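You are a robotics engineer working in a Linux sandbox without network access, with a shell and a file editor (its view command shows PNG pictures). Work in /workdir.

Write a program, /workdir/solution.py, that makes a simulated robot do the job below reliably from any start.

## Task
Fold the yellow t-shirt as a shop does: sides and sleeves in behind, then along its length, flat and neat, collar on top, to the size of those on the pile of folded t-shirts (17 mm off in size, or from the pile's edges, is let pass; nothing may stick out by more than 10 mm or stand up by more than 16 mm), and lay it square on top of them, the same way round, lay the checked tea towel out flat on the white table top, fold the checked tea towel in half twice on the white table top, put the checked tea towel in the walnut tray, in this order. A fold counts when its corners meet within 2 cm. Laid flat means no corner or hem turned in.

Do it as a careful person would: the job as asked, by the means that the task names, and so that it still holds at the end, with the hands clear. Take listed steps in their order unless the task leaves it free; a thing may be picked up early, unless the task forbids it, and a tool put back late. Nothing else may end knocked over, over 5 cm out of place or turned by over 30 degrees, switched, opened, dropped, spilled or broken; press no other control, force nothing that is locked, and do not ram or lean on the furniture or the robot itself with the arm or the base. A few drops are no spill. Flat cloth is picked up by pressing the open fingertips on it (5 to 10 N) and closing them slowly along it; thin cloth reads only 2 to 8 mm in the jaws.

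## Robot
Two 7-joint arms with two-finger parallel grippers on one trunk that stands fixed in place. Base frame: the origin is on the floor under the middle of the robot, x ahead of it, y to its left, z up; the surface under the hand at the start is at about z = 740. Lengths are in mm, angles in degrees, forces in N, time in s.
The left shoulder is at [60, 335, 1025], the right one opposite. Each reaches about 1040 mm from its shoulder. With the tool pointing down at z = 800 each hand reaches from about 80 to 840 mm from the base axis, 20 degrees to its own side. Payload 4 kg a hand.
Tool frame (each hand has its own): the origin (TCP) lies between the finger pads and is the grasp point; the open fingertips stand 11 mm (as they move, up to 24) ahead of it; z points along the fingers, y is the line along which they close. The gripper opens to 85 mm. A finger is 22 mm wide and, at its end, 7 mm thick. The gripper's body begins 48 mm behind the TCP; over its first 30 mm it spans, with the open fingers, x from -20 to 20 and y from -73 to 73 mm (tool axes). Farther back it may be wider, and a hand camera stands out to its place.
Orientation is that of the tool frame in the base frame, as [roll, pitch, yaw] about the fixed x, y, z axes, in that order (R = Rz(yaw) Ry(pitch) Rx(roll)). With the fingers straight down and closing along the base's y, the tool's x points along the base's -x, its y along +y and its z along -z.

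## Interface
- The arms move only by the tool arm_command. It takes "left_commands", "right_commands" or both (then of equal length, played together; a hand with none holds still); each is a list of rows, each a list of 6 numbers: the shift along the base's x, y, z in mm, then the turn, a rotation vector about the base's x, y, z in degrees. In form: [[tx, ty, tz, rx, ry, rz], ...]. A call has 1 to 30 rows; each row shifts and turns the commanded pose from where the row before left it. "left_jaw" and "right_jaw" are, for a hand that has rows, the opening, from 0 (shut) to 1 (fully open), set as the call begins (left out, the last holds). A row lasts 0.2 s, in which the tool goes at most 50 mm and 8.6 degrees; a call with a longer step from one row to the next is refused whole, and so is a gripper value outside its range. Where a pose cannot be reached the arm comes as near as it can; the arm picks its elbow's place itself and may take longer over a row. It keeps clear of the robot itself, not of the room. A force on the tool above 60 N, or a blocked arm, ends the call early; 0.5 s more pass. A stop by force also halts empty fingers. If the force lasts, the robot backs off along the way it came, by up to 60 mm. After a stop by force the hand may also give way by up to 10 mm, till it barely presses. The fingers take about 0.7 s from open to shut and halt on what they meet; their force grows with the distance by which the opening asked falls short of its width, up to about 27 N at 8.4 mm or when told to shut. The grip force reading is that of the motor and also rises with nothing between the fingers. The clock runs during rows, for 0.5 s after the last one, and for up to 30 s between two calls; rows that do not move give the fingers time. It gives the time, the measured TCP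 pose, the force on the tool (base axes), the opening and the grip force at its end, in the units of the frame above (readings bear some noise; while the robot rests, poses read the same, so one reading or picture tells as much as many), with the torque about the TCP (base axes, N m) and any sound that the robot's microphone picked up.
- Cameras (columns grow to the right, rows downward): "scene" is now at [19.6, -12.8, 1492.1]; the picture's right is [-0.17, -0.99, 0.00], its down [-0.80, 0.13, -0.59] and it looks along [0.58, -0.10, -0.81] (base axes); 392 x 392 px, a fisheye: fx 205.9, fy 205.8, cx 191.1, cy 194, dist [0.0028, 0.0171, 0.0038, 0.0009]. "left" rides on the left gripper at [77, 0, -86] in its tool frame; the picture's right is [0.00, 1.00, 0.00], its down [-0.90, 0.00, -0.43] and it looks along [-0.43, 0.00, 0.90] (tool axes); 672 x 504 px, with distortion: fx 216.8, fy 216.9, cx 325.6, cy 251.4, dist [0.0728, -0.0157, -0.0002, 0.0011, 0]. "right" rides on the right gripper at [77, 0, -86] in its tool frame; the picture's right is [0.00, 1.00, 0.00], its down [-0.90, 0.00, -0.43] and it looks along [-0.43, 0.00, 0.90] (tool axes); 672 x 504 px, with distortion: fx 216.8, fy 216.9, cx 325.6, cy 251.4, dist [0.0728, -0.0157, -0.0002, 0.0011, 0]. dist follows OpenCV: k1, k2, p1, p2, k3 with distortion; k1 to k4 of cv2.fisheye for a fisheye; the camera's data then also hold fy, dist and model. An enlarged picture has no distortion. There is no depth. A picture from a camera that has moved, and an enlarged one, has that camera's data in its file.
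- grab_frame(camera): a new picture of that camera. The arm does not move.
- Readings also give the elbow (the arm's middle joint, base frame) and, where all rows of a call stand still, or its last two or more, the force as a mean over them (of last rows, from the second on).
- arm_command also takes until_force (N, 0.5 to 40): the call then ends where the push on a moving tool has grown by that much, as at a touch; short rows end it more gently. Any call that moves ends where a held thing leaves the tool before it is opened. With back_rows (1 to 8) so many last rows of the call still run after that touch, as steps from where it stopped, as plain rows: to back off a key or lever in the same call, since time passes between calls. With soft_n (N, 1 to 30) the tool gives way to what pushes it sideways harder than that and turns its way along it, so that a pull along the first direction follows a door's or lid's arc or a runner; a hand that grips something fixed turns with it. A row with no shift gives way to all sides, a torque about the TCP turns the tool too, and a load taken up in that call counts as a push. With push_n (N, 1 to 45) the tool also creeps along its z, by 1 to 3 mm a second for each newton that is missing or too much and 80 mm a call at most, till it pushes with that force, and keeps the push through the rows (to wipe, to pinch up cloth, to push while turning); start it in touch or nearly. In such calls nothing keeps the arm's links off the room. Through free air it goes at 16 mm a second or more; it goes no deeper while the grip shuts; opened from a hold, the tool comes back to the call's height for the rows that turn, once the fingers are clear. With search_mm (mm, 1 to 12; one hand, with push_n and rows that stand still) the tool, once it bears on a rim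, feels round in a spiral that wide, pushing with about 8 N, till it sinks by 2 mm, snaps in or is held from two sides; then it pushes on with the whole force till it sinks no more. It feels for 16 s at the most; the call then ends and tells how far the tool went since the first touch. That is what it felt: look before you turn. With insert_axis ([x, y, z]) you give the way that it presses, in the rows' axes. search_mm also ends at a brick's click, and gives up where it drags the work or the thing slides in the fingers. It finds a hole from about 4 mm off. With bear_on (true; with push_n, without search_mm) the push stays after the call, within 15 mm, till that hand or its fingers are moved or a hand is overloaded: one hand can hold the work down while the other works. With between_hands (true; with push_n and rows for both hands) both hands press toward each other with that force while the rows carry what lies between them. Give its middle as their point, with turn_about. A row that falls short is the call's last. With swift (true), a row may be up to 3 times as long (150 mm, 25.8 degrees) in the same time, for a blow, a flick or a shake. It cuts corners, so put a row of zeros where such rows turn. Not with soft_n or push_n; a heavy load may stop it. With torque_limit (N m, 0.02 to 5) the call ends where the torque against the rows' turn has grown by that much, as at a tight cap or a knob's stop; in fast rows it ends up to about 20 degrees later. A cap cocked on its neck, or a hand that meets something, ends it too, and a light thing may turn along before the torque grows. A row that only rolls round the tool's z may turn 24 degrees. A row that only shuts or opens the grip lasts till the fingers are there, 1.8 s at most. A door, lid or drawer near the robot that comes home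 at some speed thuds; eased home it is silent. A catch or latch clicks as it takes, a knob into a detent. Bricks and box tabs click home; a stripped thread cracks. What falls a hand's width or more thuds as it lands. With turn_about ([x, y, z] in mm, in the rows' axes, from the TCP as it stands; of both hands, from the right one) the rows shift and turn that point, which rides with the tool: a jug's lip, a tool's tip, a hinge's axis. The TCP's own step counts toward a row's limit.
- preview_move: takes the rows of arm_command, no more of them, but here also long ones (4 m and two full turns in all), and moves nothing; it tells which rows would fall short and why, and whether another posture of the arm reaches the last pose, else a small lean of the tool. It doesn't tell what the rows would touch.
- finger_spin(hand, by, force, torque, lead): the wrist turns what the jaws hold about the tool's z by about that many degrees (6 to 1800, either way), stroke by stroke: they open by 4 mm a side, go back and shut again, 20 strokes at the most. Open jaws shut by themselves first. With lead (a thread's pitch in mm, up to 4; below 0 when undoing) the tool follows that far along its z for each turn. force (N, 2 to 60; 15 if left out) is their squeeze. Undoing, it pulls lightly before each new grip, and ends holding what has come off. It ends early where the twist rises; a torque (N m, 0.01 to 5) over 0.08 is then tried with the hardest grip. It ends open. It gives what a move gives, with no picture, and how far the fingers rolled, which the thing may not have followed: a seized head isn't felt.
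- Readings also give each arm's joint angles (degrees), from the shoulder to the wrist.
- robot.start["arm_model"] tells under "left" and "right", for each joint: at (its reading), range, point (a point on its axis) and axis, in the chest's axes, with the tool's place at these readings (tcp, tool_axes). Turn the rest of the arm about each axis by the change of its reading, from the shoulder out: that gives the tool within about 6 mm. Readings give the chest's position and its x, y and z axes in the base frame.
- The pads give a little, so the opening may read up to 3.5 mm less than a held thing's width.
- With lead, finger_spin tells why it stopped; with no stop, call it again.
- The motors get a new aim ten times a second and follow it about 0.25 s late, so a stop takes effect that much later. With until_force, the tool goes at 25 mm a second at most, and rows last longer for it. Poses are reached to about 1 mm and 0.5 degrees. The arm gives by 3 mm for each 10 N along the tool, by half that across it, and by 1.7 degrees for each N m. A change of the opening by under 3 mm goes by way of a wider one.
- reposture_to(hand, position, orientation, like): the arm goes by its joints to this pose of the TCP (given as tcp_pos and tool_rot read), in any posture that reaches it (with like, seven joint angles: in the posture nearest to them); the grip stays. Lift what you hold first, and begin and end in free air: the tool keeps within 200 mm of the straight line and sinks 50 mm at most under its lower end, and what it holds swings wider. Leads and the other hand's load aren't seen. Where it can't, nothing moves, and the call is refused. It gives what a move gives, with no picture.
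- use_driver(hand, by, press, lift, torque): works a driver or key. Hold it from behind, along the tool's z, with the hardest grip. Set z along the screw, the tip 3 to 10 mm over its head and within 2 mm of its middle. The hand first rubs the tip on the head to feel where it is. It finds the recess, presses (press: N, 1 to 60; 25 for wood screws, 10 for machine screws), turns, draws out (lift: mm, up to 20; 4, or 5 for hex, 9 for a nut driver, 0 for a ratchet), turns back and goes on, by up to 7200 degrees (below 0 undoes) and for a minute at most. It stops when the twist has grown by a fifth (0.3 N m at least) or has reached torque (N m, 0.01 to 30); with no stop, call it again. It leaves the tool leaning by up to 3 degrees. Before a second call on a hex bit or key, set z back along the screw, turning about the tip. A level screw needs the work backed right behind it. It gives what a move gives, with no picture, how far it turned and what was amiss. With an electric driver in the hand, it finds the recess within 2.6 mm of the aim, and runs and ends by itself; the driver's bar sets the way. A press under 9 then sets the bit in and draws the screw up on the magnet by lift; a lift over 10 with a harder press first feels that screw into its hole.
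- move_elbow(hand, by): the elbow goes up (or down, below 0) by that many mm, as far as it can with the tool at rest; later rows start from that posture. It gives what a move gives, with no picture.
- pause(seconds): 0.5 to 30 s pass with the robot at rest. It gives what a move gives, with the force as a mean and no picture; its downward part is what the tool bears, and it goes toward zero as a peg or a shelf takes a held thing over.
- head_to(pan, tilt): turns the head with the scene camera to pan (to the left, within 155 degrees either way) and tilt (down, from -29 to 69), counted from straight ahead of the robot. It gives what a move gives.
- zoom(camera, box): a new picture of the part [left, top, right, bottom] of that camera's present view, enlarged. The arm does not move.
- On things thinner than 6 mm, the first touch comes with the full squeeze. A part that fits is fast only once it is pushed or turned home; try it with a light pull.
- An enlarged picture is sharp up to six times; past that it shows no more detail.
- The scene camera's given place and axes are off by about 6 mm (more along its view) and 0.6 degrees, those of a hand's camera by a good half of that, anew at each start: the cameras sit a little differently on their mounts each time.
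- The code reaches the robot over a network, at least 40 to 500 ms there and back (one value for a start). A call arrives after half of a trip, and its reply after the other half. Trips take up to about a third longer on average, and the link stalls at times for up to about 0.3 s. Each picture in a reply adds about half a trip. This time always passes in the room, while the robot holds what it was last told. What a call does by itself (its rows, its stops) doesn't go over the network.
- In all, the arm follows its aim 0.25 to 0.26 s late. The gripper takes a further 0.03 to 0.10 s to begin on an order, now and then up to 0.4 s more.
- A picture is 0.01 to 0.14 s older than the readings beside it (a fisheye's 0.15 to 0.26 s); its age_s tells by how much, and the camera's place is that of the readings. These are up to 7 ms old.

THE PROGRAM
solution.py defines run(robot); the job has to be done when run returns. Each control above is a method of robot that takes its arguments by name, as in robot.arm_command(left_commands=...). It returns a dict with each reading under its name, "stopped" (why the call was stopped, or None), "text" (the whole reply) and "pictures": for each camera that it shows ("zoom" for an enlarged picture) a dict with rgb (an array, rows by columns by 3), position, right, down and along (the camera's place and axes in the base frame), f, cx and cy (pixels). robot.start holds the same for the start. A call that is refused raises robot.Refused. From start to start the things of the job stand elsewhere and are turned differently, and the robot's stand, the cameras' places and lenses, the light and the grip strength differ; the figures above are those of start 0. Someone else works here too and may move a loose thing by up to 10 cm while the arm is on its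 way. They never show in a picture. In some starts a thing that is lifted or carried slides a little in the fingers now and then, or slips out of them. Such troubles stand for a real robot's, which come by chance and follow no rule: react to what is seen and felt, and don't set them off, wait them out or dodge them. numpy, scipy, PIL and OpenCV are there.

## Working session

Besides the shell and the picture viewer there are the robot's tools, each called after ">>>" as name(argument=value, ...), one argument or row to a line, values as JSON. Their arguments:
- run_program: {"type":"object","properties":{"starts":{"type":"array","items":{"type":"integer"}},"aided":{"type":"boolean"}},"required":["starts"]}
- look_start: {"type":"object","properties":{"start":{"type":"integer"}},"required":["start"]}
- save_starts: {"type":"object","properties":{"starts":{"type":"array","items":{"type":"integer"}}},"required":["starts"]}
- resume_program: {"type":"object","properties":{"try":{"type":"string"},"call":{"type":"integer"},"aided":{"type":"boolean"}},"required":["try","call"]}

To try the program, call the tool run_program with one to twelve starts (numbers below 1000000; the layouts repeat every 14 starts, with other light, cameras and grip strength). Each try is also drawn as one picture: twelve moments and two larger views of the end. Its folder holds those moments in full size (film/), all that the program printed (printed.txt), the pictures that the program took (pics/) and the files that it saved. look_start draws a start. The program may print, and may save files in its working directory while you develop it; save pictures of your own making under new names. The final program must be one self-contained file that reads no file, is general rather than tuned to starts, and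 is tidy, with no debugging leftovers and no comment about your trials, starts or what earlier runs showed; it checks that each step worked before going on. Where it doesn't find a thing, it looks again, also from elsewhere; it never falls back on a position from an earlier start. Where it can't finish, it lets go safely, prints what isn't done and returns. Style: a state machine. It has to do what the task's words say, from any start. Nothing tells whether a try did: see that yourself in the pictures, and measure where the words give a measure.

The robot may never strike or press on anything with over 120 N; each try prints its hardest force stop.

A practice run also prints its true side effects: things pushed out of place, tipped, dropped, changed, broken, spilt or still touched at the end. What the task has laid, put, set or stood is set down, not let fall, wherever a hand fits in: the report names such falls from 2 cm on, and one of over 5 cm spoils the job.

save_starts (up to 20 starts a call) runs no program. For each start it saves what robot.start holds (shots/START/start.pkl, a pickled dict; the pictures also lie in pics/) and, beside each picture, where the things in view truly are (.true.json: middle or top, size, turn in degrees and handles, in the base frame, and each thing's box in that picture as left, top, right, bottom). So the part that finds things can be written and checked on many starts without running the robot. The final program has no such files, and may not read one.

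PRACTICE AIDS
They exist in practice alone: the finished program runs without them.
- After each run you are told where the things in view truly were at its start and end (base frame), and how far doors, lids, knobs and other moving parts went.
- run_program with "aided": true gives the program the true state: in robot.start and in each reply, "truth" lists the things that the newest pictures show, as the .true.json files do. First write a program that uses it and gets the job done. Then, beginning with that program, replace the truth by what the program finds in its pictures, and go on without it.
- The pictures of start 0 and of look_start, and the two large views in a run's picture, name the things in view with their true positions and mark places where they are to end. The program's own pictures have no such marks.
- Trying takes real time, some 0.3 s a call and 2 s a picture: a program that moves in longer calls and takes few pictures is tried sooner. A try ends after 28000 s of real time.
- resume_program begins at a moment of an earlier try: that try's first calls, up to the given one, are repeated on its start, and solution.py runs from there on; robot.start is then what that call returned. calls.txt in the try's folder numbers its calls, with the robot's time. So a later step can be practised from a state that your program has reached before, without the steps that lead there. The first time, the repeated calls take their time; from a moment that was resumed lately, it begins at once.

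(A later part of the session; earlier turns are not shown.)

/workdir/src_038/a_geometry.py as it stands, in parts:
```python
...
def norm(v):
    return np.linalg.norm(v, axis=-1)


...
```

>>> run_program(
  starts=[356,357,358,359,360,361,362,363,364,365],
)

```text
start 356: the program ran to its end; ended at 780 s after 421 calls; force stops 0; side effects: none; picture: runs/038_start356/film.png
truly, at the start (base frame, mm): yellow t-shirt middle [794.0, 323.0, 773.0], its own corners (two of the hem, then the upper outer ends) [[741.0, 244.0, 742.0], [721.0, 420.0, 745.0], [790.0, 391.0, 741.0], [796.0, 301.0, 741.0]], the middle of its top edge [812.0, 387.0, 742.0], 18% lying open; checked tea towel middle [484.0, 241.0, 759.0], its own corners [[447.0, 248.0, 741.0], [401.0, 181.0, 762.0], [587.0, 233.0, 741.0], [574.0, 331.0, 741.0]], 20% lying open; white table top top [699.0, -90.0, 740.0], turned 90.0 degrees; linen tray top [738.0, -184.0, 746.0], turned 23.0 degrees; nylon collar middle [424.0, 585.0, 745.0], turned -90.0 degrees; domed nut middle [359.0, 595.0, 751.0], turned -90.0 degrees; long brass spacer middle [569.0, 608.0, 773.0], turned -90.0 degrees
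truly, at the end (base frame, mm): yellow t-shirt middle [529.0, -547.0, 793.0], its own corners (two of the hem, then the upper outer ends) [[507.0, -453.0, 794.0], [578.0, -473.0, 789.0], [491.0, -501.0, 796.0], [559.0, -516.0, 787.0]], the middle of its top edge [559.0, -434.0, 783.0], 30% lying open; checked tea towel middle [728.0, -177.0, 749.0], its own corners [[653.0, -278.0, 755.0], [658.0, -282.0, 747.0], [661.0, -285.0, 748.0], [662.0, -283.0, 750.0]], 26% lying open; white table top top [699.0, -90.0, 740.0], turned 90.0 degrees; linen tray top [737.0, -183.0, 746.0], turned 23.0 degrees; domed nut middle [359.0, 595.0, 751.0], turned -90.0 degrees; nylon collar middle [424.0, 585.0, 745.0], turned -90.0 degrees; folded blue t-shirt middle [528.0, -528.0, 771.0], turned -12.0 degrees; thumb nut middle [359.0, 660.0, 746.0], turned -90.0 degrees; folded green t-shirt middle [540.0, -524.0, 750.0], turned -13.0 degrees; grind wheel middle [424.0, 660.0, 746.0], turned -90.0 degrees; long brass spacer middle [569.0, 608.0, 773.0], turned -90.0 degrees; iron bridge middle [489.0, 660.0, 748.0], turned -90.0 degrees; thumb nut middle [359.0, 720.0, 746.0], turned -90.0 degrees; long brass spacer middle [569.0, 658.0, 773.0], turned -90.0 degrees; burr spindle middle [569.0, 710.0, 820.0], turned -90.0 degrees; coil spring middle [424.0, 730.0, 748.0], turned -90.0 degrees
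The job is done.

start 357: the program ran to its end; ended at 1103 s after 561 calls; force stops 0; side effects: none; picture: runs/038_start357/film.png
truly, at the start (base frame, mm): yellow t-shirt middle [778.0, 440.0, 773.0], its own corners (two of the hem, then the upper outer ends) [[727.0, 360.0, 742.0], [703.0, 535.0, 745.0], [773.0, 508.0, 741.0], [782.0, 419.0, 741.0]], the middle of its top edge [795.0, 505.0, 742.0], 19% lying open; checked tea towel middle [536.0, 351.0, 763.0], its own corners [[489.0, 358.0, 741.0], [454.0, 304.0, 774.0], [639.0, 329.0, 741.0], [611.0, 456.0, 743.0]], 20% lying open; white table top top [699.0, 10.0, 740.0], turned 90.0 degrees; linen tray top [788.0, -356.0, 746.0], turned 76.0 degrees; long brass spacer middle [569.0, 708.0, 773.0], turned -90.0 degrees; nylon collar middle [424.0, 685.0, 745.0], turned -90.0 degrees; folded blue t-shirt middle [511.0, -268.0, 771.0], turned -2.0 degrees
truly, at the end (base frame, mm): yellow t-shirt middle [515.0, -284.0, 793.0], its own corners (two of the hem, then the upper outer ends) [[466.0, -197.0, 791.0], [562.0, -199.0, 785.0], [482.0, -246.0, 794.0], [542.0, -242.0, 787.0]], the middle of its top edge [513.0, -169.0, 783.0], 30% lying open; checked tea towel middle [782.0, -356.0, 750.0], its own corners [[823.0, -473.0, 750.0], [822.0, -478.0, 749.0], [822.0, -477.0, 747.0], [817.0, -475.0, 755.0]], 26% lying open; white table top top [699.0, 10.0, 740.0], turned 90.0 degrees; linen tray top [788.0, -354.0, 746.0], turned 76.0 degrees; domed nut middle [359.0, 695.0, 751.0], turned -90.0 degrees; nylon collar middle [424.0, 685.0, 745.0], turned -90.0 degrees; long brass spacer middle [569.0, 708.0, 773.0], turned -90.0 degrees; thumb nut middle [359.0, 760.0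, 746.0], turned -90.0 degrees; grind wheel middle [424.0, 760.0, 746.0], turned -90.0 degrees; folded blue t-shirt middle [514.0, -271.0, 771.0], turned 0.0 degrees; iron bridge middle [489.0, 760.0, 748.0], turned -90.0 degrees; long brass spacer middle [569.0, 758.0, 773.0], turned -90.0 degrees; folded green t-shirt middle [522.0, -265.0, 750.0], turned -2.0 degrees; thumb nut middle [359.0, 820.0, 746.0], turned -90.0 degrees; burr spindle middle [569.0, 810.0, 820.0], turned -90.0 degrees; pin block middle [569.0, 760.0, 752.0], turned -90.0 degrees
The job is done.

start 358: the program ran to its end; ended at 754 s after 391 calls; force stops 0; side effects: none; picture: runs/038_start358/film.png
truly, at the start (base frame, mm): yellow t-shirt middle [787.0, 250.0, 773.0], its own corners (two of the hem, then the upper outer ends) [[760.0, 160.0, 742.0], [688.0, 321.0, 745.0], [762.0, 314.0, 741.0], [796.0, 231.0, 741.0]], the middle of its top edge [784.0, 318.0, 742.0], 18% lying open; checked tea towel middle [509.0, 303.0, 759.0], its own corners [[443.0, 346.0, 741.0], [424.0, 243.0, 773.0], [615.0, 311.0, 741.0], [603.0, 407.0, 741.0]], 20% lying open; white table top top [699.0, -90.0, 740.0], turned 90.0 degrees; linen tray top [760.0, -308.0, 746.0], turned 77.0 degrees; long brass spacer middle [569.0, 608.0, 773.0], turned -90.0 degrees; nylon collar middle [424.0, 585.0, 745.0], turned -90.0 degrees; domed nut middle [359.0, 595.0, 751.0], turned -90.0 degrees; long brass spacer middle [569.0, 658.0, 773.0], turned -90.0 degrees; iron bridge middle [489.0, 660.0, 748.0], turned -90.0 degrees; pin block middle [569.0, 660.0, 752.0], turned -90.0 degrees; burr spindle middle [569.0, 710.0, 820.0], turned -90.0 degrees; grind wheel middle [424.0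, 660.0, 746.0], turned -90.0 degrees; thumb nut middle [359.0, 660.0, 746.0], turned -90.0 degrees
truly, at the end (base frame, mm): yellow t-shirt middle [502.0, -518.0, 792.0], its own corners (two of the hem, then the upper outer ends) [[449.0, -442.0, 788.0], [537.0, -440.0, 790.0], [457.0, -479.0, 793.0], [519.0, -480.0, 786.0]], the middle of its top edge [494.0, -397.0, 783.0], 30% lying open; checked tea towel middle [754.0, -306.0, 751.0], its own corners [[805.0, -420.0, 747.0], [793.0, -426.0, 752.0], [804.0, -426.0, 751.0], [804.0, -417.0, 749.0]], 26% lying open; white table top top [699.0, -90.0, 740.0], turned 90.0 degrees; linen tray top [761.0, -307.0, 746.0], turned 78.0 degrees; domed nut middle [359.0, 595.0, 751.0], turned -90.0 degrees; nylon collar middle [424.0, 585.0, 745.0], turned -90.0 degrees; folded green t-shirt middle [501.0, -501.0, 750.0], turned 2.0 degrees; thumb nut middle [359.0, 660.0, 746.0], turned -90.0 degrees; grind wheel middle [424.0, 660.0, 746.0], turned -90.0 degrees; long brass spacer middle [569.0, 608.0, 773.0], turned -90.0 degrees; iron bridge middle [489.0, 660.0, 748.0], turned -90.0 degrees; long brass spacer middle [569.0, 658.0, 773.0], turned -90.0 degrees; thumb nut middle [359.0, 720.0, 746.0], turned -90.0 degrees; burr spindle middle [569.0, 710.0, 820.0], turned -90.0 degrees; coil spring middle [424.0, 730.0, 748.0], turned -90.0 degrees; pin block middle [569.0, 660.0, 752.0], turned -90.0 degrees
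The job is done.

start 359: the program ran to its end; ended at 1405 s after 773 calls; force stops 0; side effects: none; picture: runs/038_start359/film.png
truly, at the start (base frame, mm): yellow t-shirt middle [785.0, 367.0, 773.0], its own corners (two of the hem, then the upper outer ends) [[745.0, 281.0, 742.0], [699.0, 452.0, 745.0], [771.0, 434.0, 741.0], [791.0, 346.0, 741.0]], the middle of its top edge [793.0, 434.0, 742.0], 18% lying open; checked tea towel middle [487.0, 364.0, 759.0], its own corners [[434.0, 378.0, 741.0], [409.0, 295.0, 760.0], [585.0, 378.0, 741.0], [564.0, 489.0, 741.0]], 20% lying open; white table top top [699.0, -40.0, 740.0], turned 90.0 degrees; linen tray top [684.0, -15.0, 746.0], turned 107.0 degrees; long brass spacer middle [569.0, 658.0, 773.0], turned -90.0 degrees; nylon collar middle [424.0, 635.0, 745.0], turned -90.0 degrees; domed nut middle [359.0, 645.0, 751.0], turned -90.0 degrees; long brass spacer middle [569.0, 708.0, 773.0], turned -90.0 degrees; iron bridge middle [489.0, 710.0, 748.0], turned -90.0 degrees; grind wheel middle [424.0, 710.0, 746.0], turned -90.0 degrees; burr spindle middle [569.0, 760.0, 820.0], turned -90.0 degrees; pin block middle [569.0, 710.0, 752.0], turned -90.0 degrees; thumb nut middle [359.0, 710.0, 746.0], turned -90.0 degrees; coil spring middle [424.0, 780.0, 748.0], turned -90.0 degrees; thumb nut middle [359.0, 770.0, 746.0], turned -90.0 degrees; walnut tray middle [684.0, -15.0, 755.0], turned 107.0 degrees
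truly, at the end (base frame, mm): yellow t-shirt middle [583.0, -357.0, 793.0], its own corners (two of the hem, then the upper outer ends) [[506.0, -295.0, 790.0], [601.0, -260.0, 785.0], [538.0, -329.0, 797.0], [570.0, -330.0, 786.0]], the middle of its top edge [549.0, -245.0, 783.0], 31% lying open; checked tea towel middle [679.0, -19.0, 751.0], its own corners [[776.0, -101.0, 759.0], [779.0, -89.0, 748.0], [786.0, -82.0, 748.0], [765.0, -101.0, 767.0]], 26% lying open; white table top top [699.0, -40.0, 740.0], turned 90.0 degrees; linen tray top [687.0, -13.0, 746.0], turned 107.0 degrees; domed nut middle [359.0, 645.0, 751.0], turned -90.0 degrees; nylon collar middle [424.0, 635.0, 745.0], turned -90.0 degrees; thumb nut middle [359.0, 710.0, 746.0], turned -90.0 degrees; grind wheel middle [424.0, 710.0, 746.0], turned -90.0 degrees; long brass spacer middle [569.0, 658.0, 773.0], turned -90.0 degrees; iron bridge middle [489.0, 710.0, 748.0], turned -90.0 degrees; long brass spacer middle [569.0, 708.0, 773.0], turned -90.0 degrees; burr spindle middle [569.0, 760.0, 820.0], turned -90.0 degrees; folded blue t-shirt middle [584.0, -343.0, 771.0], turned 15.0 degrees; thumb nut middle [359.0, 770.0, 746.0], turned -90.0 degrees; coil spring middle [424.0, 780.0, 748.0], turned -90.0 degrees; pin block middle [569.0, 710.0, 752.0], turned -90.0 degrees
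The towel in the tray is not neat; doing it again.
The job is done.

start 360: the program ran to its end; ended at 873 s after 408 calls; force stops 0; side effects: none; picture: runs/038_start360/film.png
truly, at the start (base frame, mm): yellow t-shirt middle [787.0, 184.0, 773.0], its own corners (two of the hem, then the upper outer ends) [[732.0, 106.0, 742.0], [716.0, 282.0, 745.0], [784.0, 252.0, 741.0], [789.0, 162.0, 741.0]], the middle of its top edge [806.0, 248.0, 742.0], 19% lying open; checked tea towel middle [515.0, 209.0, 759.0], its own corners [[477.0, 230.0, 741.0], [399.0, 187.0, 755.0], [622.0, 153.0, 741.0], [654.0, 277.0, 741.0]], 23% lying open; white table top top [699.0, -190.0, 740.0], turned 90.0 degrees; linen tray top [558.0, -193.0, 746.0], turned 8.0 degrees; walnut tray middle [558.0, -193.0, 755.0], turned 8.0 degrees
truly, at the end (base frame, mm): yellow t-shirt middle [807.0, 8.0, 748.0], its own corners (two of the hem, then the upper outer ends) [[724.0, -168.0, 742.0], [702.0, -20.0, 758.0], [961.0, 176.0, 747.0], [644.0, -64.0, 748.0]], the middle of its top edge [759.0, 148.0, 745.0], 51% lying open; checked tea towel middle [542.0, 284.0, 755.0], its own corners [[464.0, 254.0, 741.0], [401.0, 199.0, 758.0], [689.0, 273.0, 741.0], [680.0, 302.0, 744.0]], 27% lying open; white table top top [699.0, -190.0, 740.0], turned 90.0 degrees; linen tray top [558.0, -196.0, 746.0], turned 7.0 degrees; domed nut middle [359.0, 495.0, 751.0], turned -90.0 degrees; thumb nut middle [359.0, 560.0, 746.0], turned -90.0 degrees; grind wheel middle [424.0, 560.0, 746.0], turned -90.0 degrees; nylon collar middle [424.0, 485.0, 745.0], turned -90.0 degrees; thumb nut middle [359.0, 620.0, 746.0], turned -90.0 degrees; coil spring middle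 [424.0, 630.0, 748.0], turned -90.0 degrees; iron bridge middle [489.0, 560.0, 748.0], turned -90.0 degrees; folded blue t-shirt middle [538.0, -546.0, 771.0], turned 25.0 degrees; burr spindle middle [569.0, 610.0, 820.0], turned -90.0 degrees; long brass spacer middle [569.0, 508.0, 773.0], turned -90.0 degrees; long brass spacer middle [569.0, 558.0, 773.0], turned -90.0 degrees; folded green t-shirt middle [545.0, -537.0, 750.0], turned 22.0 degrees
Giving up in lift_shirt.
Not done: fold the t-shirt and lay it on the pile; lay the tea towel out flat; fold the tea towel in half twice; put the tea towel in the tray

start 361: the program ran to its end; ended at 739 s after 431 calls; force stops 0; side effects: none; picture: runs/038_start361/film.png
truly, at the start (base frame, mm): yellow t-shirt middle [773.0, 509.0, 773.0], its own corners (two of the hem, then the upper outer ends) [[725.0, 428.0, 742.0], [695.0, 602.0, 745.0], [765.0, 577.0, 741.0], [777.0, 488.0, 741.0]], the middle of its top edge [787.0, 575.0, 742.0], 18% lying open; checked tea towel middle [486.0, 433.0, 760.0], its own corners [[441.0, 463.0, 741.0], [382.0, 403.0, 765.0], [561.0, 391.0, 741.0], [590.0, 528.0, 741.0]], 23% lying open; white table top top [699.0, 110.0, 740.0], turned 90.0 degrees; linen tray top [739.0, -219.0, 746.0], turned 90.0 degrees; folded blue t-shirt middle [475.0, -215.0, 771.0], turned 2.0 degrees; folded green t-shirt middle [481.0, -204.0, 750.0], turned 0.0 degrees
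truly, at the end (base frame, mm): yellow t-shirt middle [483.0, -233.0, 792.0], its own corners (two of the hem, then the upper outer ends) [[414.0, -144.0, 790.0], [512.0, -147.0, 789.0], [440.0, -188.0, 795.0], [506.0, -183.0, 787.0]], the middle of its top edge [479.0, -118.0, 783.0], 31% lying open; checked tea towel middle [718.0, -227.0, 750.0], its own corners [[790.0, -332.0, 751.0], [791.0, -326.0, 747.0], [785.0, -331.0, 748.0], [793.0, -330.0, 754.0]], 26% lying open; white table top top [699.0, 110.0, 740.0], turned 90.0 degrees; linen tray top [738.0, -218.0, 746.0], turned 90.0 degrees; nylon collar middle [424.0, 785.0, 745.0], turned -90.0 degrees; domed nut middle [359.0, 795.0, 751.0], turned -90.0 degrees; folded blue t-shirt middle [476.0, -218.0, 771.0], turned 4.0 degrees; folded green t-shirt middle [479.0, -209.0, 750.0], turned 3.0 degrees; long brass spacer middle [569.0, 808.0, 773.0], turned -90.0 degrees; thumb nut middle [359.0, 860.0, 746.0], turned -90.0 degrees; grind wheel middle [424.0, 860.0, 746.0], turned -90.0 degrees
The job is done.

start 362: the program ran to its end; ended at 972 s after 462 calls; force stops 0; side effects: none; picture: runs/038_start362/film.png
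truly, at the start (base frame, mm): yellow t-shirt middle [780.0, 292.0, 773.0], its own corners (two of the hem, then the upper outer ends) [[734.0, 209.0, 742.0], [698.0, 382.0, 745.0], [769.0, 360.0, 741.0], [785.0, 271.0, 741.0]], the middle of its top edge [792.0, 359.0, 742.0], 19% lying open; checked tea towel middle [497.0, 272.0, 759.0], its own corners [[451.0, 271.0, 741.0], [400.0, 203.0, 761.0], [622.0, 287.0, 741.0], [527.0, 396.0, 741.0]], 22% lying open; white table top top [699.0, -90.0, 740.0], turned 90.0 degrees; linen tray top [755.0, -424.0, 746.0], turned -100.0 degrees; nylon collar middle [424.0, 585.0, 745.0], turned -90.0 degrees; long brass spacer middle [569.0, 608.0, 773.0], turned -90.0 degrees; domed nut middle [359.0, 595.0, 751.0], turned -90.0 degrees; folded blue t-shirt middle [488.0, -487.0, 771.0], turned 3.0 degrees
truly, at the end (base frame, mm): yellow t-shirt middle [500.0, -497.0, 792.0], its own corners (two of the hem, then the upper outer ends) [[446.0, -414.0, 797.0], [559.0, -414.0, 788.0], [450.0, -456.0, 795.0], [537.0, -459.0, 788.0]], the middle of its top edge [490.0, -382.0, 783.0], 29% lying open; checked tea towel middle [744.0, -423.0, 750.0], its own corners [[790.0, -536.0, 747.0], [788.0, -540.0, 753.0], [795.0, -541.0, 750.0], [791.0, -536.0, 749.0]], 26% lying open; white table top top [699.0, -90.0, 740.0], turned 90.0 degrees; linen tray top [756.0, -425.0, 746.0], turned -100.0 degrees; folded blue t-shirt middle [491.0, -487.0, 771.0], turned 5.0 degrees; domed nut middle [359.0, 595.0, 751.0], turned -90.0 degrees; nylon collar middle [424.0, 585.0, 745.0], turned -90.0 degrees; folded green t-shirt middle [492.0, -479.0, 750.0], turned 4.0 degrees; thumb nut middle [359.0, 660.0, 746.0], turned -90.0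 degrees; grind wheel middle [424.0, 660.0, 746.0], turned -90.0 degrees; long brass spacer middle [569.0, 608.0, 773.0], turned -90.0 degrees; iron bridge middle [489.0, 660.0, 748.0], turned -90.0 degrees; long brass spacer middle [569.0, 658.0, 773.0], turned -90.0 degrees; thumb nut middle [359.0, 720.0, 746.0], turned -90.0 degrees; burr spindle middle [569.0, 710.0, 820.0], turned -90.0 degrees; coil spring middle [424.0, 730.0, 748.0], turned -90.0 degrees
The job is done.

start 363: the program ran to its end; ended at 819 s after 447 calls; force stops 0; side effects: none; picture: runs/038_start363/film.png
truly, at the start (base frame, mm): yellow t-shirt middle [793.0, 504.0, 773.0], its own corners (two of the hem, then the upper outer ends) [[744.0, 423.0, 742.0], [715.0, 597.0, 745.0], [786.0, 572.0, 741.0], [797.0, 483.0, 741.0]], the middle of its top edge [808.0, 570.0, 742.0], 18% lying open; checked tea towel middle [517.0, 422.0, 762.0], its own corners [[471.0, 445.0, 741.0], [419.0, 394.0, 769.0], [626.0, 414.0, 741.0], [596.0, 528.0, 742.0]], 20% lying open; white table top top [699.0, 110.0, 740.0], turned 90.0 degrees; linen tray top [640.0, 115.0, 746.0], turned -35.0 degrees; nylon collar middle [424.0, 785.0, 745.0], turned -90.0 degrees; long brass spacer middle [569.0, 808.0, 773.0], turned -90.0 degrees; walnut tray middle [640.0, 115.0, 755.0], turned -35.0 degrees; domed nut middle [359.0, 795.0, 751.0], turned -90.0 degrees; long brass spacer middle [569.0, 858.0, 773.0], turned -90.0 degrees; iron bridge middle [489.0, 860.0, 748.0], turned -90.0 degrees; grind wheel middle [424.0, 860.0, 746.0], turned -90.0 degrees; thumb nut middle [359.0, 860.0, 746.0], turned -90.0 degrees; burr spindle middle [569.0, 910.0, 820.0], turned -90.0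 degrees; pin block middle [569.0, 860.0, 752.0], turned -90.0 degrees; coil spring middle [424.0, 930.0, 748.0], turned -90.0 degrees; thumb nut middle [359.0, 920.0, 746.0], turned -90.0 degrees
truly, at the end (base frame, mm): yellow t-shirt middle [585.0, -317.0, 793.0], its own corners (two of the hem, then the upper outer ends) [[524.0, -233.0, 787.0], [618.0, -223.0, 794.0], [541.0, -277.0, 801.0], [610.0, -282.0, 787.0]], the middle of its top edge [578.0, -204.0, 783.0], 30% lying open; checked tea towel middle [641.0, 112.0, 750.0], its own corners [[768.0, 111.0, 756.0], [766.0, 113.0, 754.0], [765.0, 105.0, 747.0], [765.0, 104.0, 756.0]], 26% lying open; white table top top [699.0, 110.0, 740.0], turned 90.0 degrees; linen tray top [641.0, 116.0, 746.0], turned -35.0 degrees; nylon collar middle [424.0, 785.0, 745.0], turned -90.0 degrees; folded blue t-shirt middle [578.0, -305.0, 771.0], turned 4.0 degrees; domed nut middle [359.0, 795.0, 751.0], turned -90.0 degrees; folded green t-shirt middle [581.0, -297.0, 750.0], turned 3.0 degrees; long brass spacer middle [569.0, 808.0, 773.0], turned -90.0 degrees; thumb nut middle [359.0, 860.0, 746.0], turned -90.0 degrees; grind wheel middle [424.0, 860.0, 746.0], turned -90.0 degrees
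The job is done.

start 364: the program ran to its end; ended at 892 s after 513 calls; force stops 0; side effects: none; picture: runs/038_start364/film.png
truly, at the start (base frame, mm): yellow t-shirt middle [770.0, 341.0, 773.0], its own corners (two of the hem, then the upper outer ends) [[714.0, 265.0, 742.0], [701.0, 441.0, 745.0], [769.0, 410.0, 741.0], [772.0, 320.0, 741.0]], the middle of its top edge [790.0, 405.0, 742.0], 18% lying open; checked tea towel middle [521.0, 357.0, 759.0], its own corners [[471.0, 359.0, 741.0], [431.0, 288.0, 762.0], [631.0, 350.0, 744.0], [615.0, 474.0, 741.0]], 22% lying open; white table top top [699.0, -40.0, 740.0], turned 90.0 degrees; linen tray top [647.0, -79.0, 746.0], turned 111.0 degrees; nylon collar middle [424.0, 635.0, 745.0], turned -90.0 degrees; domed nut middle [359.0, 645.0, 751.0], turned -90.0 degrees
truly, at the end (base frame, mm): yellow t-shirt middle [618.0, -469.0, 792.0], its own corners (two of the hem, then the upper outer ends) [[543.0, -409.0, 791.0], [607.0, -377.0, 787.0], [555.0, -454.0, 795.0], [640.0, -423.0, 794.0]], the middle of its top edge [554.0, -369.0, 783.0], 30% lying open; checked tea towel middle [640.0, -84.0, 750.0], its own corners [[742.0, -158.0, 755.0], [743.0, -156.0, 755.0], [738.0, -160.0, 761.0], [743.0, -156.0, 747.0]], 26% lying open; white table top top [699.0, -40.0, 740.0], turned 90.0 degrees; linen tray top [646.0, -79.0, 746.0], turned 111.0 degrees; domed nut middle [359.0, 645.0, 751.0], turned -90.0 degrees; nylon collar middle [424.0, 635.0, 745.0], turned -90.0 degrees; thumb nut middle [359.0, 710.0, 746.0], turned -90.0 degrees; grind wheel middle [424.0, 710.0, 746.0], turned -90.0 degrees; long brass spacer middle [569.0, 658.0, 773.0], turned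 -90.0 degrees; folded blue t-shirt middle [610.0, -453.0, 771.0], turned 27.0 degrees; iron bridge middle [489.0, 710.0, 748.0], turned -90.0 degrees; folded green t-shirt middle [615.0, -443.0, 750.0], turned 23.0 degrees; long brass spacer middle [569.0, 708.0, 773.0], turned -90.0 degrees; thumb nut middle [359.0, 770.0, 746.0], turned -90.0 degrees; burr spindle middle [569.0, 760.0, 820.0], turned -90.0 degrees; coil spring middle [424.0, 780.0, 748.0], turned -90.0 degrees
The job is done.

start 365: the program ran to its end; ended at 1113 s after 633 calls; force stops 0; side effects: none; picture: runs/038_start365/film.png
truly, at the start (base frame, mm): yellow t-shirt middle [789.0, 308.0, 773.0], its own corners (two of the hem, then the upper outer ends) [[760.0, 218.0, 742.0], [692.0, 381.0, 745.0], [766.0, 373.0, 741.0], [798.0, 288.0, 741.0]], the middle of its top edge [788.0, 375.0, 742.0], 18% lying open; checked tea towel middle [507.0, 318.0, 759.0], its own corners [[465.0, 317.0, 741.0], [415.0, 255.0, 761.0], [617.0, 293.0, 741.0], [547.0, 455.0, 741.0]], 21% lying open; white table top top [699.0, -40.0, 740.0], turned 90.0 degrees; linen tray top [789.0, -297.0, 746.0], turned -3.0 degrees; nylon collar middle [424.0, 635.0, 745.0], turned -90.0 degrees; long brass spacer middle [569.0, 658.0, 773.0], turned -90.0 degrees; domed nut middle [359.0, 645.0, 751.0], turned -90.0 degrees
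truly, at the end (base frame, mm): yellow t-shirt middle [486.0, -426.0, 792.0], its own corners (two of the hem, then the upper outer ends) [[436.0, -339.0, 791.0], [510.0, -333.0, 790.0], [442.0, -394.0, 794.0], [512.0, -391.0, 786.0]], the middle of its top edge [477.0, -312.0, 783.0], 29% lying open; checked tea towel middle [793.0, -308.0, 752.0], its own corners [[910.0, -255.0, 747.0], [898.0, -249.0, 747.0], [887.0, -232.0, 748.0], [904.0, -254.0, 756.0]], 26% lying open; white table top top [699.0, -40.0, 740.0], turned 90.0 degrees; linen tray top [790.0, -295.0, 746.0], turned -3.0 degrees; folded blue t-shirt middle [480.0, -413.0, 771.0], turned 5.0 degrees; domed nut middle [359.0, 645.0, 751.0], turned -90.0 degrees; nylon collar middle [424.0, 635.0, 745.0], turned -90.0 degrees; folded green t-shirt middle [483.0, -405.0, 750.0], turned 4.0 degrees; thumb nut middle [359.0, 710.0, 746.0], turned -90.0 degrees; grind wheel middle [424.0, 710.0, 746.0], turned -90.0 degrees; long brass spacer middle [569.0, 658.0, 773.0], turned -90.0 degrees; iron bridge middle [489.0, 710.0, 748.0], turned -90.0 degrees; long brass spacer middle [569.0, 708.0, 773.0], turned -90.0 degrees; thumb nut middle [359.0, 770.0, 746.0], turned -90.0 degrees; burr spindle middle [569.0, 760.0, 820.0], turned -90.0 degrees; coil spring middle [424.0, 780.0, 748.0], turned -90.0 degrees
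lift_towel: the left hand is empty
The towel's fold is not neat; doing it again.
The job is done.
```

```bash
cd /workdir; cp final_038.py solution.py; tail -n 30 runs/038_start*/printed.txt | cut -c1-160
```

```text
==> runs/038_start356/printed.txt <==
The job is done.

==> runs/038_start357/printed.txt <==
The job is done.

==> runs/038_start358/printed.txt <==
The job is done.

==> runs/038_start359/printed.txt <==
The towel in the tray is not neat; doing it again.
The job is done.

==> runs/038_start360/printed.txt <==
Giving up in lift_shirt.
Not done: fold the t-shirt and lay it on the pile; lay the tea towel out flat; fold the tea towel in half twice; put the tea towel in the tray

==> runs/038_start361/printed.txt <==
The job is done.

==> runs/038_start362/printed.txt <==
The job is done.

==> runs/038_start363/printed.txt <==
The job is done.

==> runs/038_start364/printed.txt <==
The job is done.

==> runs/038_start365/printed.txt <==
lift_towel: the left hand is empty
The towel's fold is not neat; doing it again.
The job is done.
```

```bash
cd /workdir; python3 - <<'EOF'
import numpy as np
C={356:[[653,-278,755],[658,-282,747],[661,-285,748],[662,-283,750]],357:[[823,-473,750],[822,-478,749],[822,-477,747],[817,-475,755]],358:[[805,-420,747],[793,-426,752],[804,-426,751],[804,-417,749]],359:[[776,-101,759],[779,-89,748],[786,-82,748],[765,-101,767]],361:[[790,-332,751],[791,-326,747],[785,-331,748],[793,-330,754]],362:[[790,-536,747],[788,-540,753],[795,-541,750],[791,-536,749]],363:[[768,111,756],[766,113,754],[765,105,747],[765,104,756]],364:[[742,-158,755],[743,-156,755],[738,-160,761],[743,-156,747]],365:[[910,-255,747],[898,-249,747],[887,-232,748],[904,-254,756]]}
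for s,c in C.items():
    c=np.array(c,float); d=c[:,None]-c; print(s,np.linalg.norm(d,axis=2).max().round(1),np.linalg.norm(d[...,:2],axis=2).max().round(1))
EOF
ls runs/038_start360/film; ls runs/038_start359/pics | grep png | tail -22 | tr '\n' ' '; echo; ls runs/038_start365/pics | grep png | tail -22| tr '\n' ' '; grep -n "may_try\|Giving up" src/g_job.py; grep -n "def lift_shirt" -B48 -A22 src/g_job.py; grep -n "def run(self" -A28 src/g_job.py
```

```text
356 12.7 10.6
357 9.6 6.3
358 14.5 14.2
359 34.1 28.3
361 10.0 8.1
362 7.7 7.1
363 11.2 9.1
364 15.4 6.4
365 32.5 32.5
00_0s.png
01_33s.png
02_70s.png
03_94s.png
04_143s.png
05_206s.png
06_291s.png
07_410s.png
08_570s.png
09_671s.png
10_784s.png
11_873s.png
781_zoom.png 788_zoom.png 789_zoom.png 790_zoom.png 791_zoom.png 792_zoom.png 801_zoom.png 802_zoom.png 803_zoom.png 804_zoom.png 805_zoom.png 817_zoom.png 818_zoom.png 819_zoom.png 820_zoom.png 821_zoom.png 822_zoom.png 823_zoom.png 824_zoom.png 833_zoom.png 834_zoom.png 835_zoom.png 
636_zoom.png 643_zoom.png 644_zoom.png 645_zoom.png 646_zoom.png 647_zoom.png 657_zoom.png 658_zoom.png 659_zoom.png 660_zoom.png 661_zoom.png 673_zoom.png 674_zoom.png 675_zoom.png 676_zoom.png 677_zoom.png 678_zoom.png 679_zoom.png 680_zoom.png 689_zoom.png 690_zoom.png 691_zoom.png 77:        print(f"Giving up in {state}.")
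83:    def may_try(self, what, times):
129:        if bench.tray_clearance(np.r_[tray.origin, tray.angle][None], needed)[0] > -12 or not self.may_try("park", 4):
174:        return "lift_shirt" if self.may_try("shirt lift", 7) else "shake_out_shirt"
340:        if abs(miss[0]) > 15 and self.may_try("push", 4):
383:        if self.needed_shift().any() and self.may_try("shift", 2):
482:        for hem in (0, 2) if self.may_try("stroke", 1) else np.flatnonzero(shortfalls >= min(8, shortfalls.max())):
565:            return "edge_towel" if self.may_try("slide", 8) else "clear_tray"
128-                            for inset in np.arange(0, area.size.min() / 2, 90)])
129-        if bench.tray_clearance(np.r_[tray.origin, tray.angle][None], needed)[0] > -12 or not self.may_try("park", 4):
130-            del self.tries["park"]
131-            return "spread_towel" if self.packet_offset else "spread_shirt"
132-        places = bench.tray_places()
133-        places = places[bench.tray_room(places) > 10]
134-        cost = (norm(places - np.r_[tray.origin, tray.angle]) + 4 * np.maximum(0, 35 - bench.tray_room(places))
135-                + 25 * np.maximum(0, 5 - bench.tray_clearance(places, needed)))
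136-        places = places[np.argsort(cost)]
137-        sides = np.sign(bench.zone.local(places[:, :2])[:, 1])
138-        bench.slide_tray([*places[sides == sides[0]][:48:6], *places[sides != sides[0]][:48:12]])
139-        return "park_tray"
140-
141-    def clear_towel_away(self, far):
142-        """Slide the heaped towel beside the working strip, and with far into the table's far corner."""
143-        bench = self.bench
144-        if "towel" not in bench.cloth_borders:
145-            return False
146-        heap = bounding_box(bench.cloth_borders["towel"], 0)
147-        middle = heap.origin - [12, 0]
148-        edge = bench.table.corners(-15)[0] - heap.size / 2
149-        goal = np.minimum(bench.spot(570, 235 + heap.size[1] / 2), edge)
150-        goal = np.array([goal[0] if far else middle[0], max(goal[1], min(middle[1], edge[1]))])
151-        if norm(goal - middle) < (90 if far else 35):
152-            return False
153-        bench.shift_heap(middle, goal)
154-        bench.overview()
155-        return True
156-
157-    # -- the shirt
158-
159-    def see_shirt(self, floor=0.0, thickness=5.0):
160-        self.shirt = Shirt(*self.bench.look("shirt"), floor, thickness)
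161-        return self.shirt
162-
163-    def spread_shirt(self):
164-        """See whether the shirt lies flat and face up."""
165-        if self.visits["spread_shirt"] == 1:
166-            self.clear_towel_away(far=False)
167-        shirt = self.see_shirt()
168-        if shirt.area > 1.15e5 and shirt.print_shows:
169-            self.shirt_frame = whole = shirt.fit(*PATTERN)
170-            if (shirt.match(whole, "chest") > 0.5 and shirt.match(whole, "hem", "waist") > 0.25
171-                    and shirt.match(whole, "shoulder", "collar") > 0.1):
172-                del self.tries["shirt lift"]
173-                return "fold_first_side"
174-        return "lift_shirt" if self.may_try("shirt lift", 7) else "shake_out_shirt"
175-
176:    def lift_shirt(self):
177-        """Lift the shirt by its shoulders or its hem if they show, else by its tips, and lay it down trailing."""
178-        shirt = self.shirt
179-        for ends, outward, turn_over in self.shirt_ends() if shirt.area > 8e4 else ():
180-            with contextlib.suppress(OutOfReach):
181-                self.note("by end", ends, turn_over)
182-                self.hang_shirt([(end - 16 * outward, heading(outward)) for end in ends], 385,
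183-                                outward=outward, turn_over=turn_over, opening=34)
184-                return "spread_shirt"
185-        self.lift_by_tips(Cloth(shirt.view, shirt.view.opened(shirt.mask, 9)))
186-        return "spread_shirt"
187-
188-    def hang_shirt(self, grips, length, **how):
189-        ends = self.bench.lift_and_lay(grips, lambda span: (length, length - 110, 0), **how)
190-        self.last_held = np.linspace(*ends, 9)
191-
192-    def shirt_ends(self):
193-        """(two points, outward direction, whether to turn the shirt over) for the ends that show, best first."""
194-        shirt = self.shirt
195-        top, bottom = shirt.fit("collar", "shoulder", "chest"), shirt.fit("hem", "waist", "chest")
196-        shoulders, hem = ([shirt.closest(frame.world([along, 130 * sign])) for sign in (1, -1)]
197-                          for frame, along in ((top, 396), (bottom, 0)))
198-        likeness = shirt.match(top, "collar") + shirt.match(top, "shoulder")
58:    def run(self, state="survey"):
59-        while state != "finished":
60-            limit, after_setback, if_out_of_reach = self.STATES[state]
61-            self.visits[state] += 1
62-            out_of_time = state.startswith("lift") and self.arms.reading["time_s"] > self.PATIENCE
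63-            if self.visits[state] > limit or out_of_time:
64-                state = self.give_up(state)
65-                continue
66-            try:
67-                state = getattr(self, state)()
68-            except Setback as setback:
69-                print(f"{state}: {setback}")
70-                self.bench.set_down()
71-                state = if_out_of_reach if isinstance(setback, OutOfReach) else after_setback
72-        left = [step for step, done in self.done.items() if not done]
73-        print("Not done: " + "; ".join(left) if left else "The job is done.")
74-
75-    def give_up(self, state):
76-        """Leave the rest undone, but put the pile and the tray back."""
77-        print(f"Giving up in {state}.")
78-        self.given_up = True
79-        if state in ("survey", "return_tray"):
80-            return "finished"
81-        return "return_tray" if state == "return_pile" else "return_pile"
82-
83-    def may_try(self, what, times):
84-        self.tries[what] += 1
85-        return self.tries[what] <= times
86-
```

View /workdir/runs/038_start360/film.png

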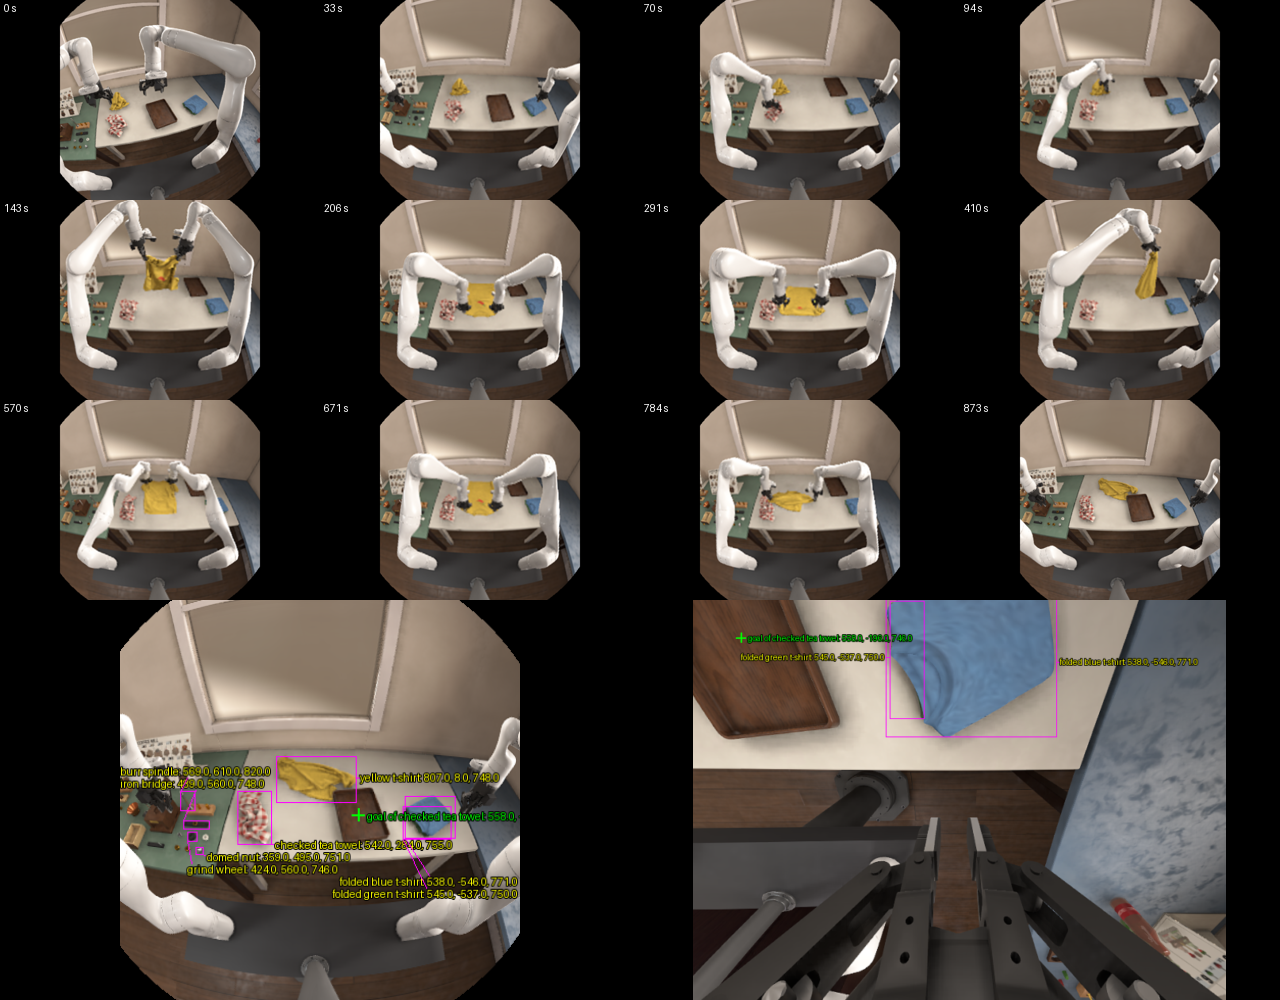

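```bash
cd /workdir; sed -n 1,50p src/g_job.py; sed -n 192,235p src/g_job.py; grep -n "print_shows" -B6 -A4 src/e_shirt_vision.py; grep -n "def look" -A30 src/f_handling.py
python3 - <<'EOF'
import glob,re,cv2,numpy as np
def groups(s):
    n=sorted(int(f.split('/')[-1][:3]) for f in glob.glob('runs/038_start%d/pics/*_zoom.png'%s)); G=[]
    for k in n:
        if G and k==G[-1][-1]+1: G[-1].append(k)
        else: G.append([k])
    return G
G=groups(360); print([(g[0],len(g)) for g in G])
def sheet(items,name,cols,h):
    ims=[]
    for s,n in items:
        im=cv2.imread('runs/038_start%d/pics/%03d_zoom.png'%(s,n)); im=cv2.resize(im,(h,h),interpolation=cv2.INTER_AREA); cv2.putText(im,'%d %d'%(s,n),(2,14),0,0.5,(0,255,0),1); ims.append(im)
    ims+=[ims[0]*0]*(-len(ims)%cols)
    cv2.imwrite(name,np.vstack([np.hstack(ims[i:i+cols]) for i in range(0,len(ims),cols)]))
sheet([(360,g[0]) for g in G[5:]],'viz/a.jpg',7,270)
it=[]
for s in (359,365):
    G=groups(s); print(s,[(g[0],len(g)) for g in G[-12:]])
    it+=[(s,g[min(1,len(g)-1)]) for g in G[-10:-2]]+[(s,G[-2][4]),(s,G[-1][-1])]
sheet(it,'viz/b.jpg',5,340)
EOF
```

```text
# ---------------------------------------------------------------- the job

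class Job:
    """The state machine. A state is a method that looks, acts and names the next state."""

    # state: (how often it may be entered, what follows a setback, what follows if it is out of reach)
    STATES = {
        "survey": (3, "survey", "survey"),
        "park_tray": (16, "park_tray", "park_tray"),
        "spread_shirt": (40, "spread_shirt", "spread_shirt"),
        "lift_shirt": (16, "spread_shirt", "shake_out_shirt"),
        "shake_out_shirt": (8, "spread_shirt", "spread_shirt"),
        "fold_first_side": (8, "spread_shirt", "lift_shirt"),
        "fold_second_side": (8, "fold_second_side", "shake_out_shirt"),
        "fetch_pile": (12, "fetch_pile", "clear_pile"),
        "fold_onto_pile": (6, "fetch_pile", "clear_pile"),
        "check_shirt": (6, "clear_pile", "clear_pile"),
        "clear_pile": (10, "clear_pile", "clear_pile"),
        "return_pile": (20, "return_pile", "return_pile"),
        "spread_towel": (90, "spread_towel", "spread_towel"),
        "lift_towel": (40, "spread_towel", "spread_towel"),
        "smooth_towel": (30, "spread_towel", "spread_towel"),
        "shift_towel": (30, "spread_towel", "spread_towel"),
        "check_fold": (40, "check_fold", "clear_tray"),
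        "edge_towel": (50, "check_fold", "clear_tray"),
        "halve_towel": (16, "check_fold", "clear_tray"),
        "quarter_towel": (12, "check_fold", "clear_tray"),
        "fetch_tray": (20, "fetch_tray", "fetch_tray"),
        "load_tray": (8, "check_fold", "clear_tray"),
        "check_towel": (8, "clear_tray", "clear_tray"),
        "clear_tray": (12, "clear_tray", "park_tray"),
        "return_tray": (8, "return_tray", "return_tray"),
    }
    PATIENCE = 2100.0
    STEPS = ("fold the t-shirt and lay it on the pile", "put the pile back in its place",
             "lay the tea towel out flat", "fold the tea towel in half twice", "put the tea towel in the tray",
             "put the tray back in its place")
    STRIP_LENGTH, STRIP_WIDTHS, HEM_GAP = 446.0, np.array([180.0, 176.0]), 14.0
    COLLAR_HALF, TOW_HEIGHT = 230.0, 78.0
    EDGE_GRIP = 19.0
    # for each round of strokes: the least part of the towel's area, the most that a side and a corner may lack
    WORTH_STROKING = ((0.865, 75, 30), (0.9, 58, 20), (0.92, 45, 17))

    def __init__(self, robot):
        self.arms = Arms(robot)
        self.bench = Bench(self.arms)
        self.visits = Counter()
        self.done = dict.fromkeys(self.STEPS, False)
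        self.pile_home = self.tray_home = self.dock = None
        self.shirt = self.shirt_frame = self.packet_offset = None
    def shirt_ends(self):
        """(two points, outward direction, whether to turn the shirt over) for the ends that show, best first."""
        shirt = self.shirt
        top, bottom = shirt.fit("collar", "shoulder", "chest"), shirt.fit("hem", "waist", "chest")
        shoulders, hem = ([shirt.closest(frame.world([along, 130 * sign])) for sign in (1, -1)]
                          for frame, along in ((top, 396), (bottom, 0)))
        likeness = shirt.match(top, "collar") + shirt.match(top, "shoulder")
        top_shows = likeness > (1.3 if self.just_held(shoulders) else 0.85)
        hem_shows = shirt.match(bottom, "hem", "waist") > 0.4 and not self.just_held(hem)
        face_down = top_shows and not shirt.print_shows
        found = [(shoulders, top.axes[0], face_down)] if top_shows else []
        found += [(hem, -bottom.axes[0], face_down)] if hem_shows else []
        return found[::-1] if face_down else found

    def just_held(self, ends):
        return all((norm(self.last_held - end) < 75).any() for end in ends)

    def lift_by_tips(self, heap):
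        """Lift a cloth by its near left and near right tips; draw them apart first if they lie to one side."""
        bench = self.bench
        *grips, trailing = (heap.tip_grip(heap.extreme(ray(way)), 18) for way in (140, -112, 180))
        for hand, (point, _) in zip(HANDS, grips):
            if SIDE[hand] * bench.zone.local(point)[1] < 20:
                bench.draw(point, bench.spot(350, 100 * SIDE[hand]))
                return
        if self.just_held(point for point, _ in grips):
            grips = [max(grips, key=lambda grip: norm(grip[0] - trailing[0])), trailing]
        try:
            self.hang_shirt(grips, 390, opening=44)
        except OutOfReach:
            bench.draw(grips[1][0], bench.spot(300, -170))

    def shake_out_shirt(self):
        """Hang the shirt from one end, so that all its folds fall open."""
        shirt = self.see_shirt()
        way = self.shirt_frame.axes[0] if self.shirt_frame else ray(90)
        del self.tries["shirt lift"]
        self.bench.trail_out(shirt.tip_grip(shirt.extreme(way), 20), 460)
        return "spread_shirt"

    def side_crease(self, frame, asides):
        """The two points, at hem and shoulder, by which a side is folded under."""
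        return np.array([frame.world([self.shirt.crossing(frame, asides[0])[0] + 17, asides[0]]),
                         frame.world([self.shirt.crossing(frame, asides[1])[1] - 19, asides[1]])])
25-
26-    TURN_WEIGHT = 14.0
27-
28-    def __init__(self, view, mask, floor=0.0, thickness=5.0):
29-        super().__init__(view, mask, floor + thickness / 3, floor + thickness)
30-        self.tree = cKDTree(np.c_[self.border, self.TURN_WEIGHT * outward(self.border)])
31:        self.print_shows = view.area(mask & (view.warmth > 0.75) & ~view.grown(~mask, 6)) > 150
32-
33-    def nearest(self, frame, edge):
34-        apart, index = self.tree.query(np.c_[frame.world(edge[:, :2]), self.TURN_WEIGHT * edge[:, 2:] @ frame.axes])
35-        return apart, self.border[index]
55:    def look(self, name):
56-        """(top view, mask) of the shirt or the towel, close up."""
57-        self.arms.withdraw()
58-        mask_of = shirt_mask if name == "shirt" else towel_mask
59-        view = self.eye.top_view(*self.zone.corners(70)[[2, 0]] + [[0, -60], [0, 220]], mm=2, tile=1000)
60-        mask = mask_of(view, self.table)
61-        if view.area(mask) < 4e3 or mask[:, :8].any() or mask[:, -8:].any():
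62-            view = self.overview()
63-            mask = mask_of(view, self.table)
64-        if view.area(mask) >= 4e3:
65-            view = self.close_view(view.outline(mask), 40)
66-            mask = mask_of(view, self.table)
67-        if view.area(mask) < 4e3:
68-            raise Setback(f"the {name} is not in view")
69-        self.cloth_borders[name] = view.outline(mask, 12)
70-        return view, mask
71-
72-    def choose_zone(self):
73-        """The strip of table to work on: before the robot, clear of the pile, with room beside it."""
74-        pile, table = self.pile.corners(12)[:, 1], self.table
75-        ys = np.arange(-300.0, 301.0, 5.0)
76-        on_pile = np.minimum(ys - pile.min(), pile.max() - ys) + self.ZONE_HALF_WIDTH
77-        cramped = abs(ys - table.origin[1]) + 425 - table.size[1] / 2
78-        y = ys[np.argmin(abs(ys - 30) + 20 * np.maximum(0, on_pile) + 3 * np.maximum(0, cramped))]
79-        self.zone = Box((table.origin[0], y), 0, (table.size[0], 2 * self.ZONE_HALF_WIDTH))
80-
81-    def spot(self, depth, aside=0.0):
82-        """A point of the working strip, counted from the middle of its near edge."""
83-        return self.zone.world([depth - self.zone.size[0] / 2, aside])
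84-
85-    def room(self, points):
[(8, 2), (12, 2), (15, 2), (18, 2), (28, 4), (44, 3), (57, 4), (80, 3), (98, 1), (100, 4), (124, 5), (146, 5), (168, 5), (188, 5), (211, 9), (221, 1), (235, 3), (254, 3), (271, 5), (294, 5), (318, 5), (339, 5), (361, 5), (379, 10), (400, 3), (418, 3), (431, 6), (444, 6), (459, 3)]
359 [(695, 5), (706, 5), (717, 1), (740, 3), (750, 2), (758, 2), (767, 1), (780, 2), (788, 5), (801, 5), (817, 8), (833, 3)]
365 [(559, 5), (570, 1), (593, 3), (604, 2), (613, 2), (621, 1), (634, 1), (636, 1), (643, 5), (657, 5), (673, 8), (689, 3)]
```

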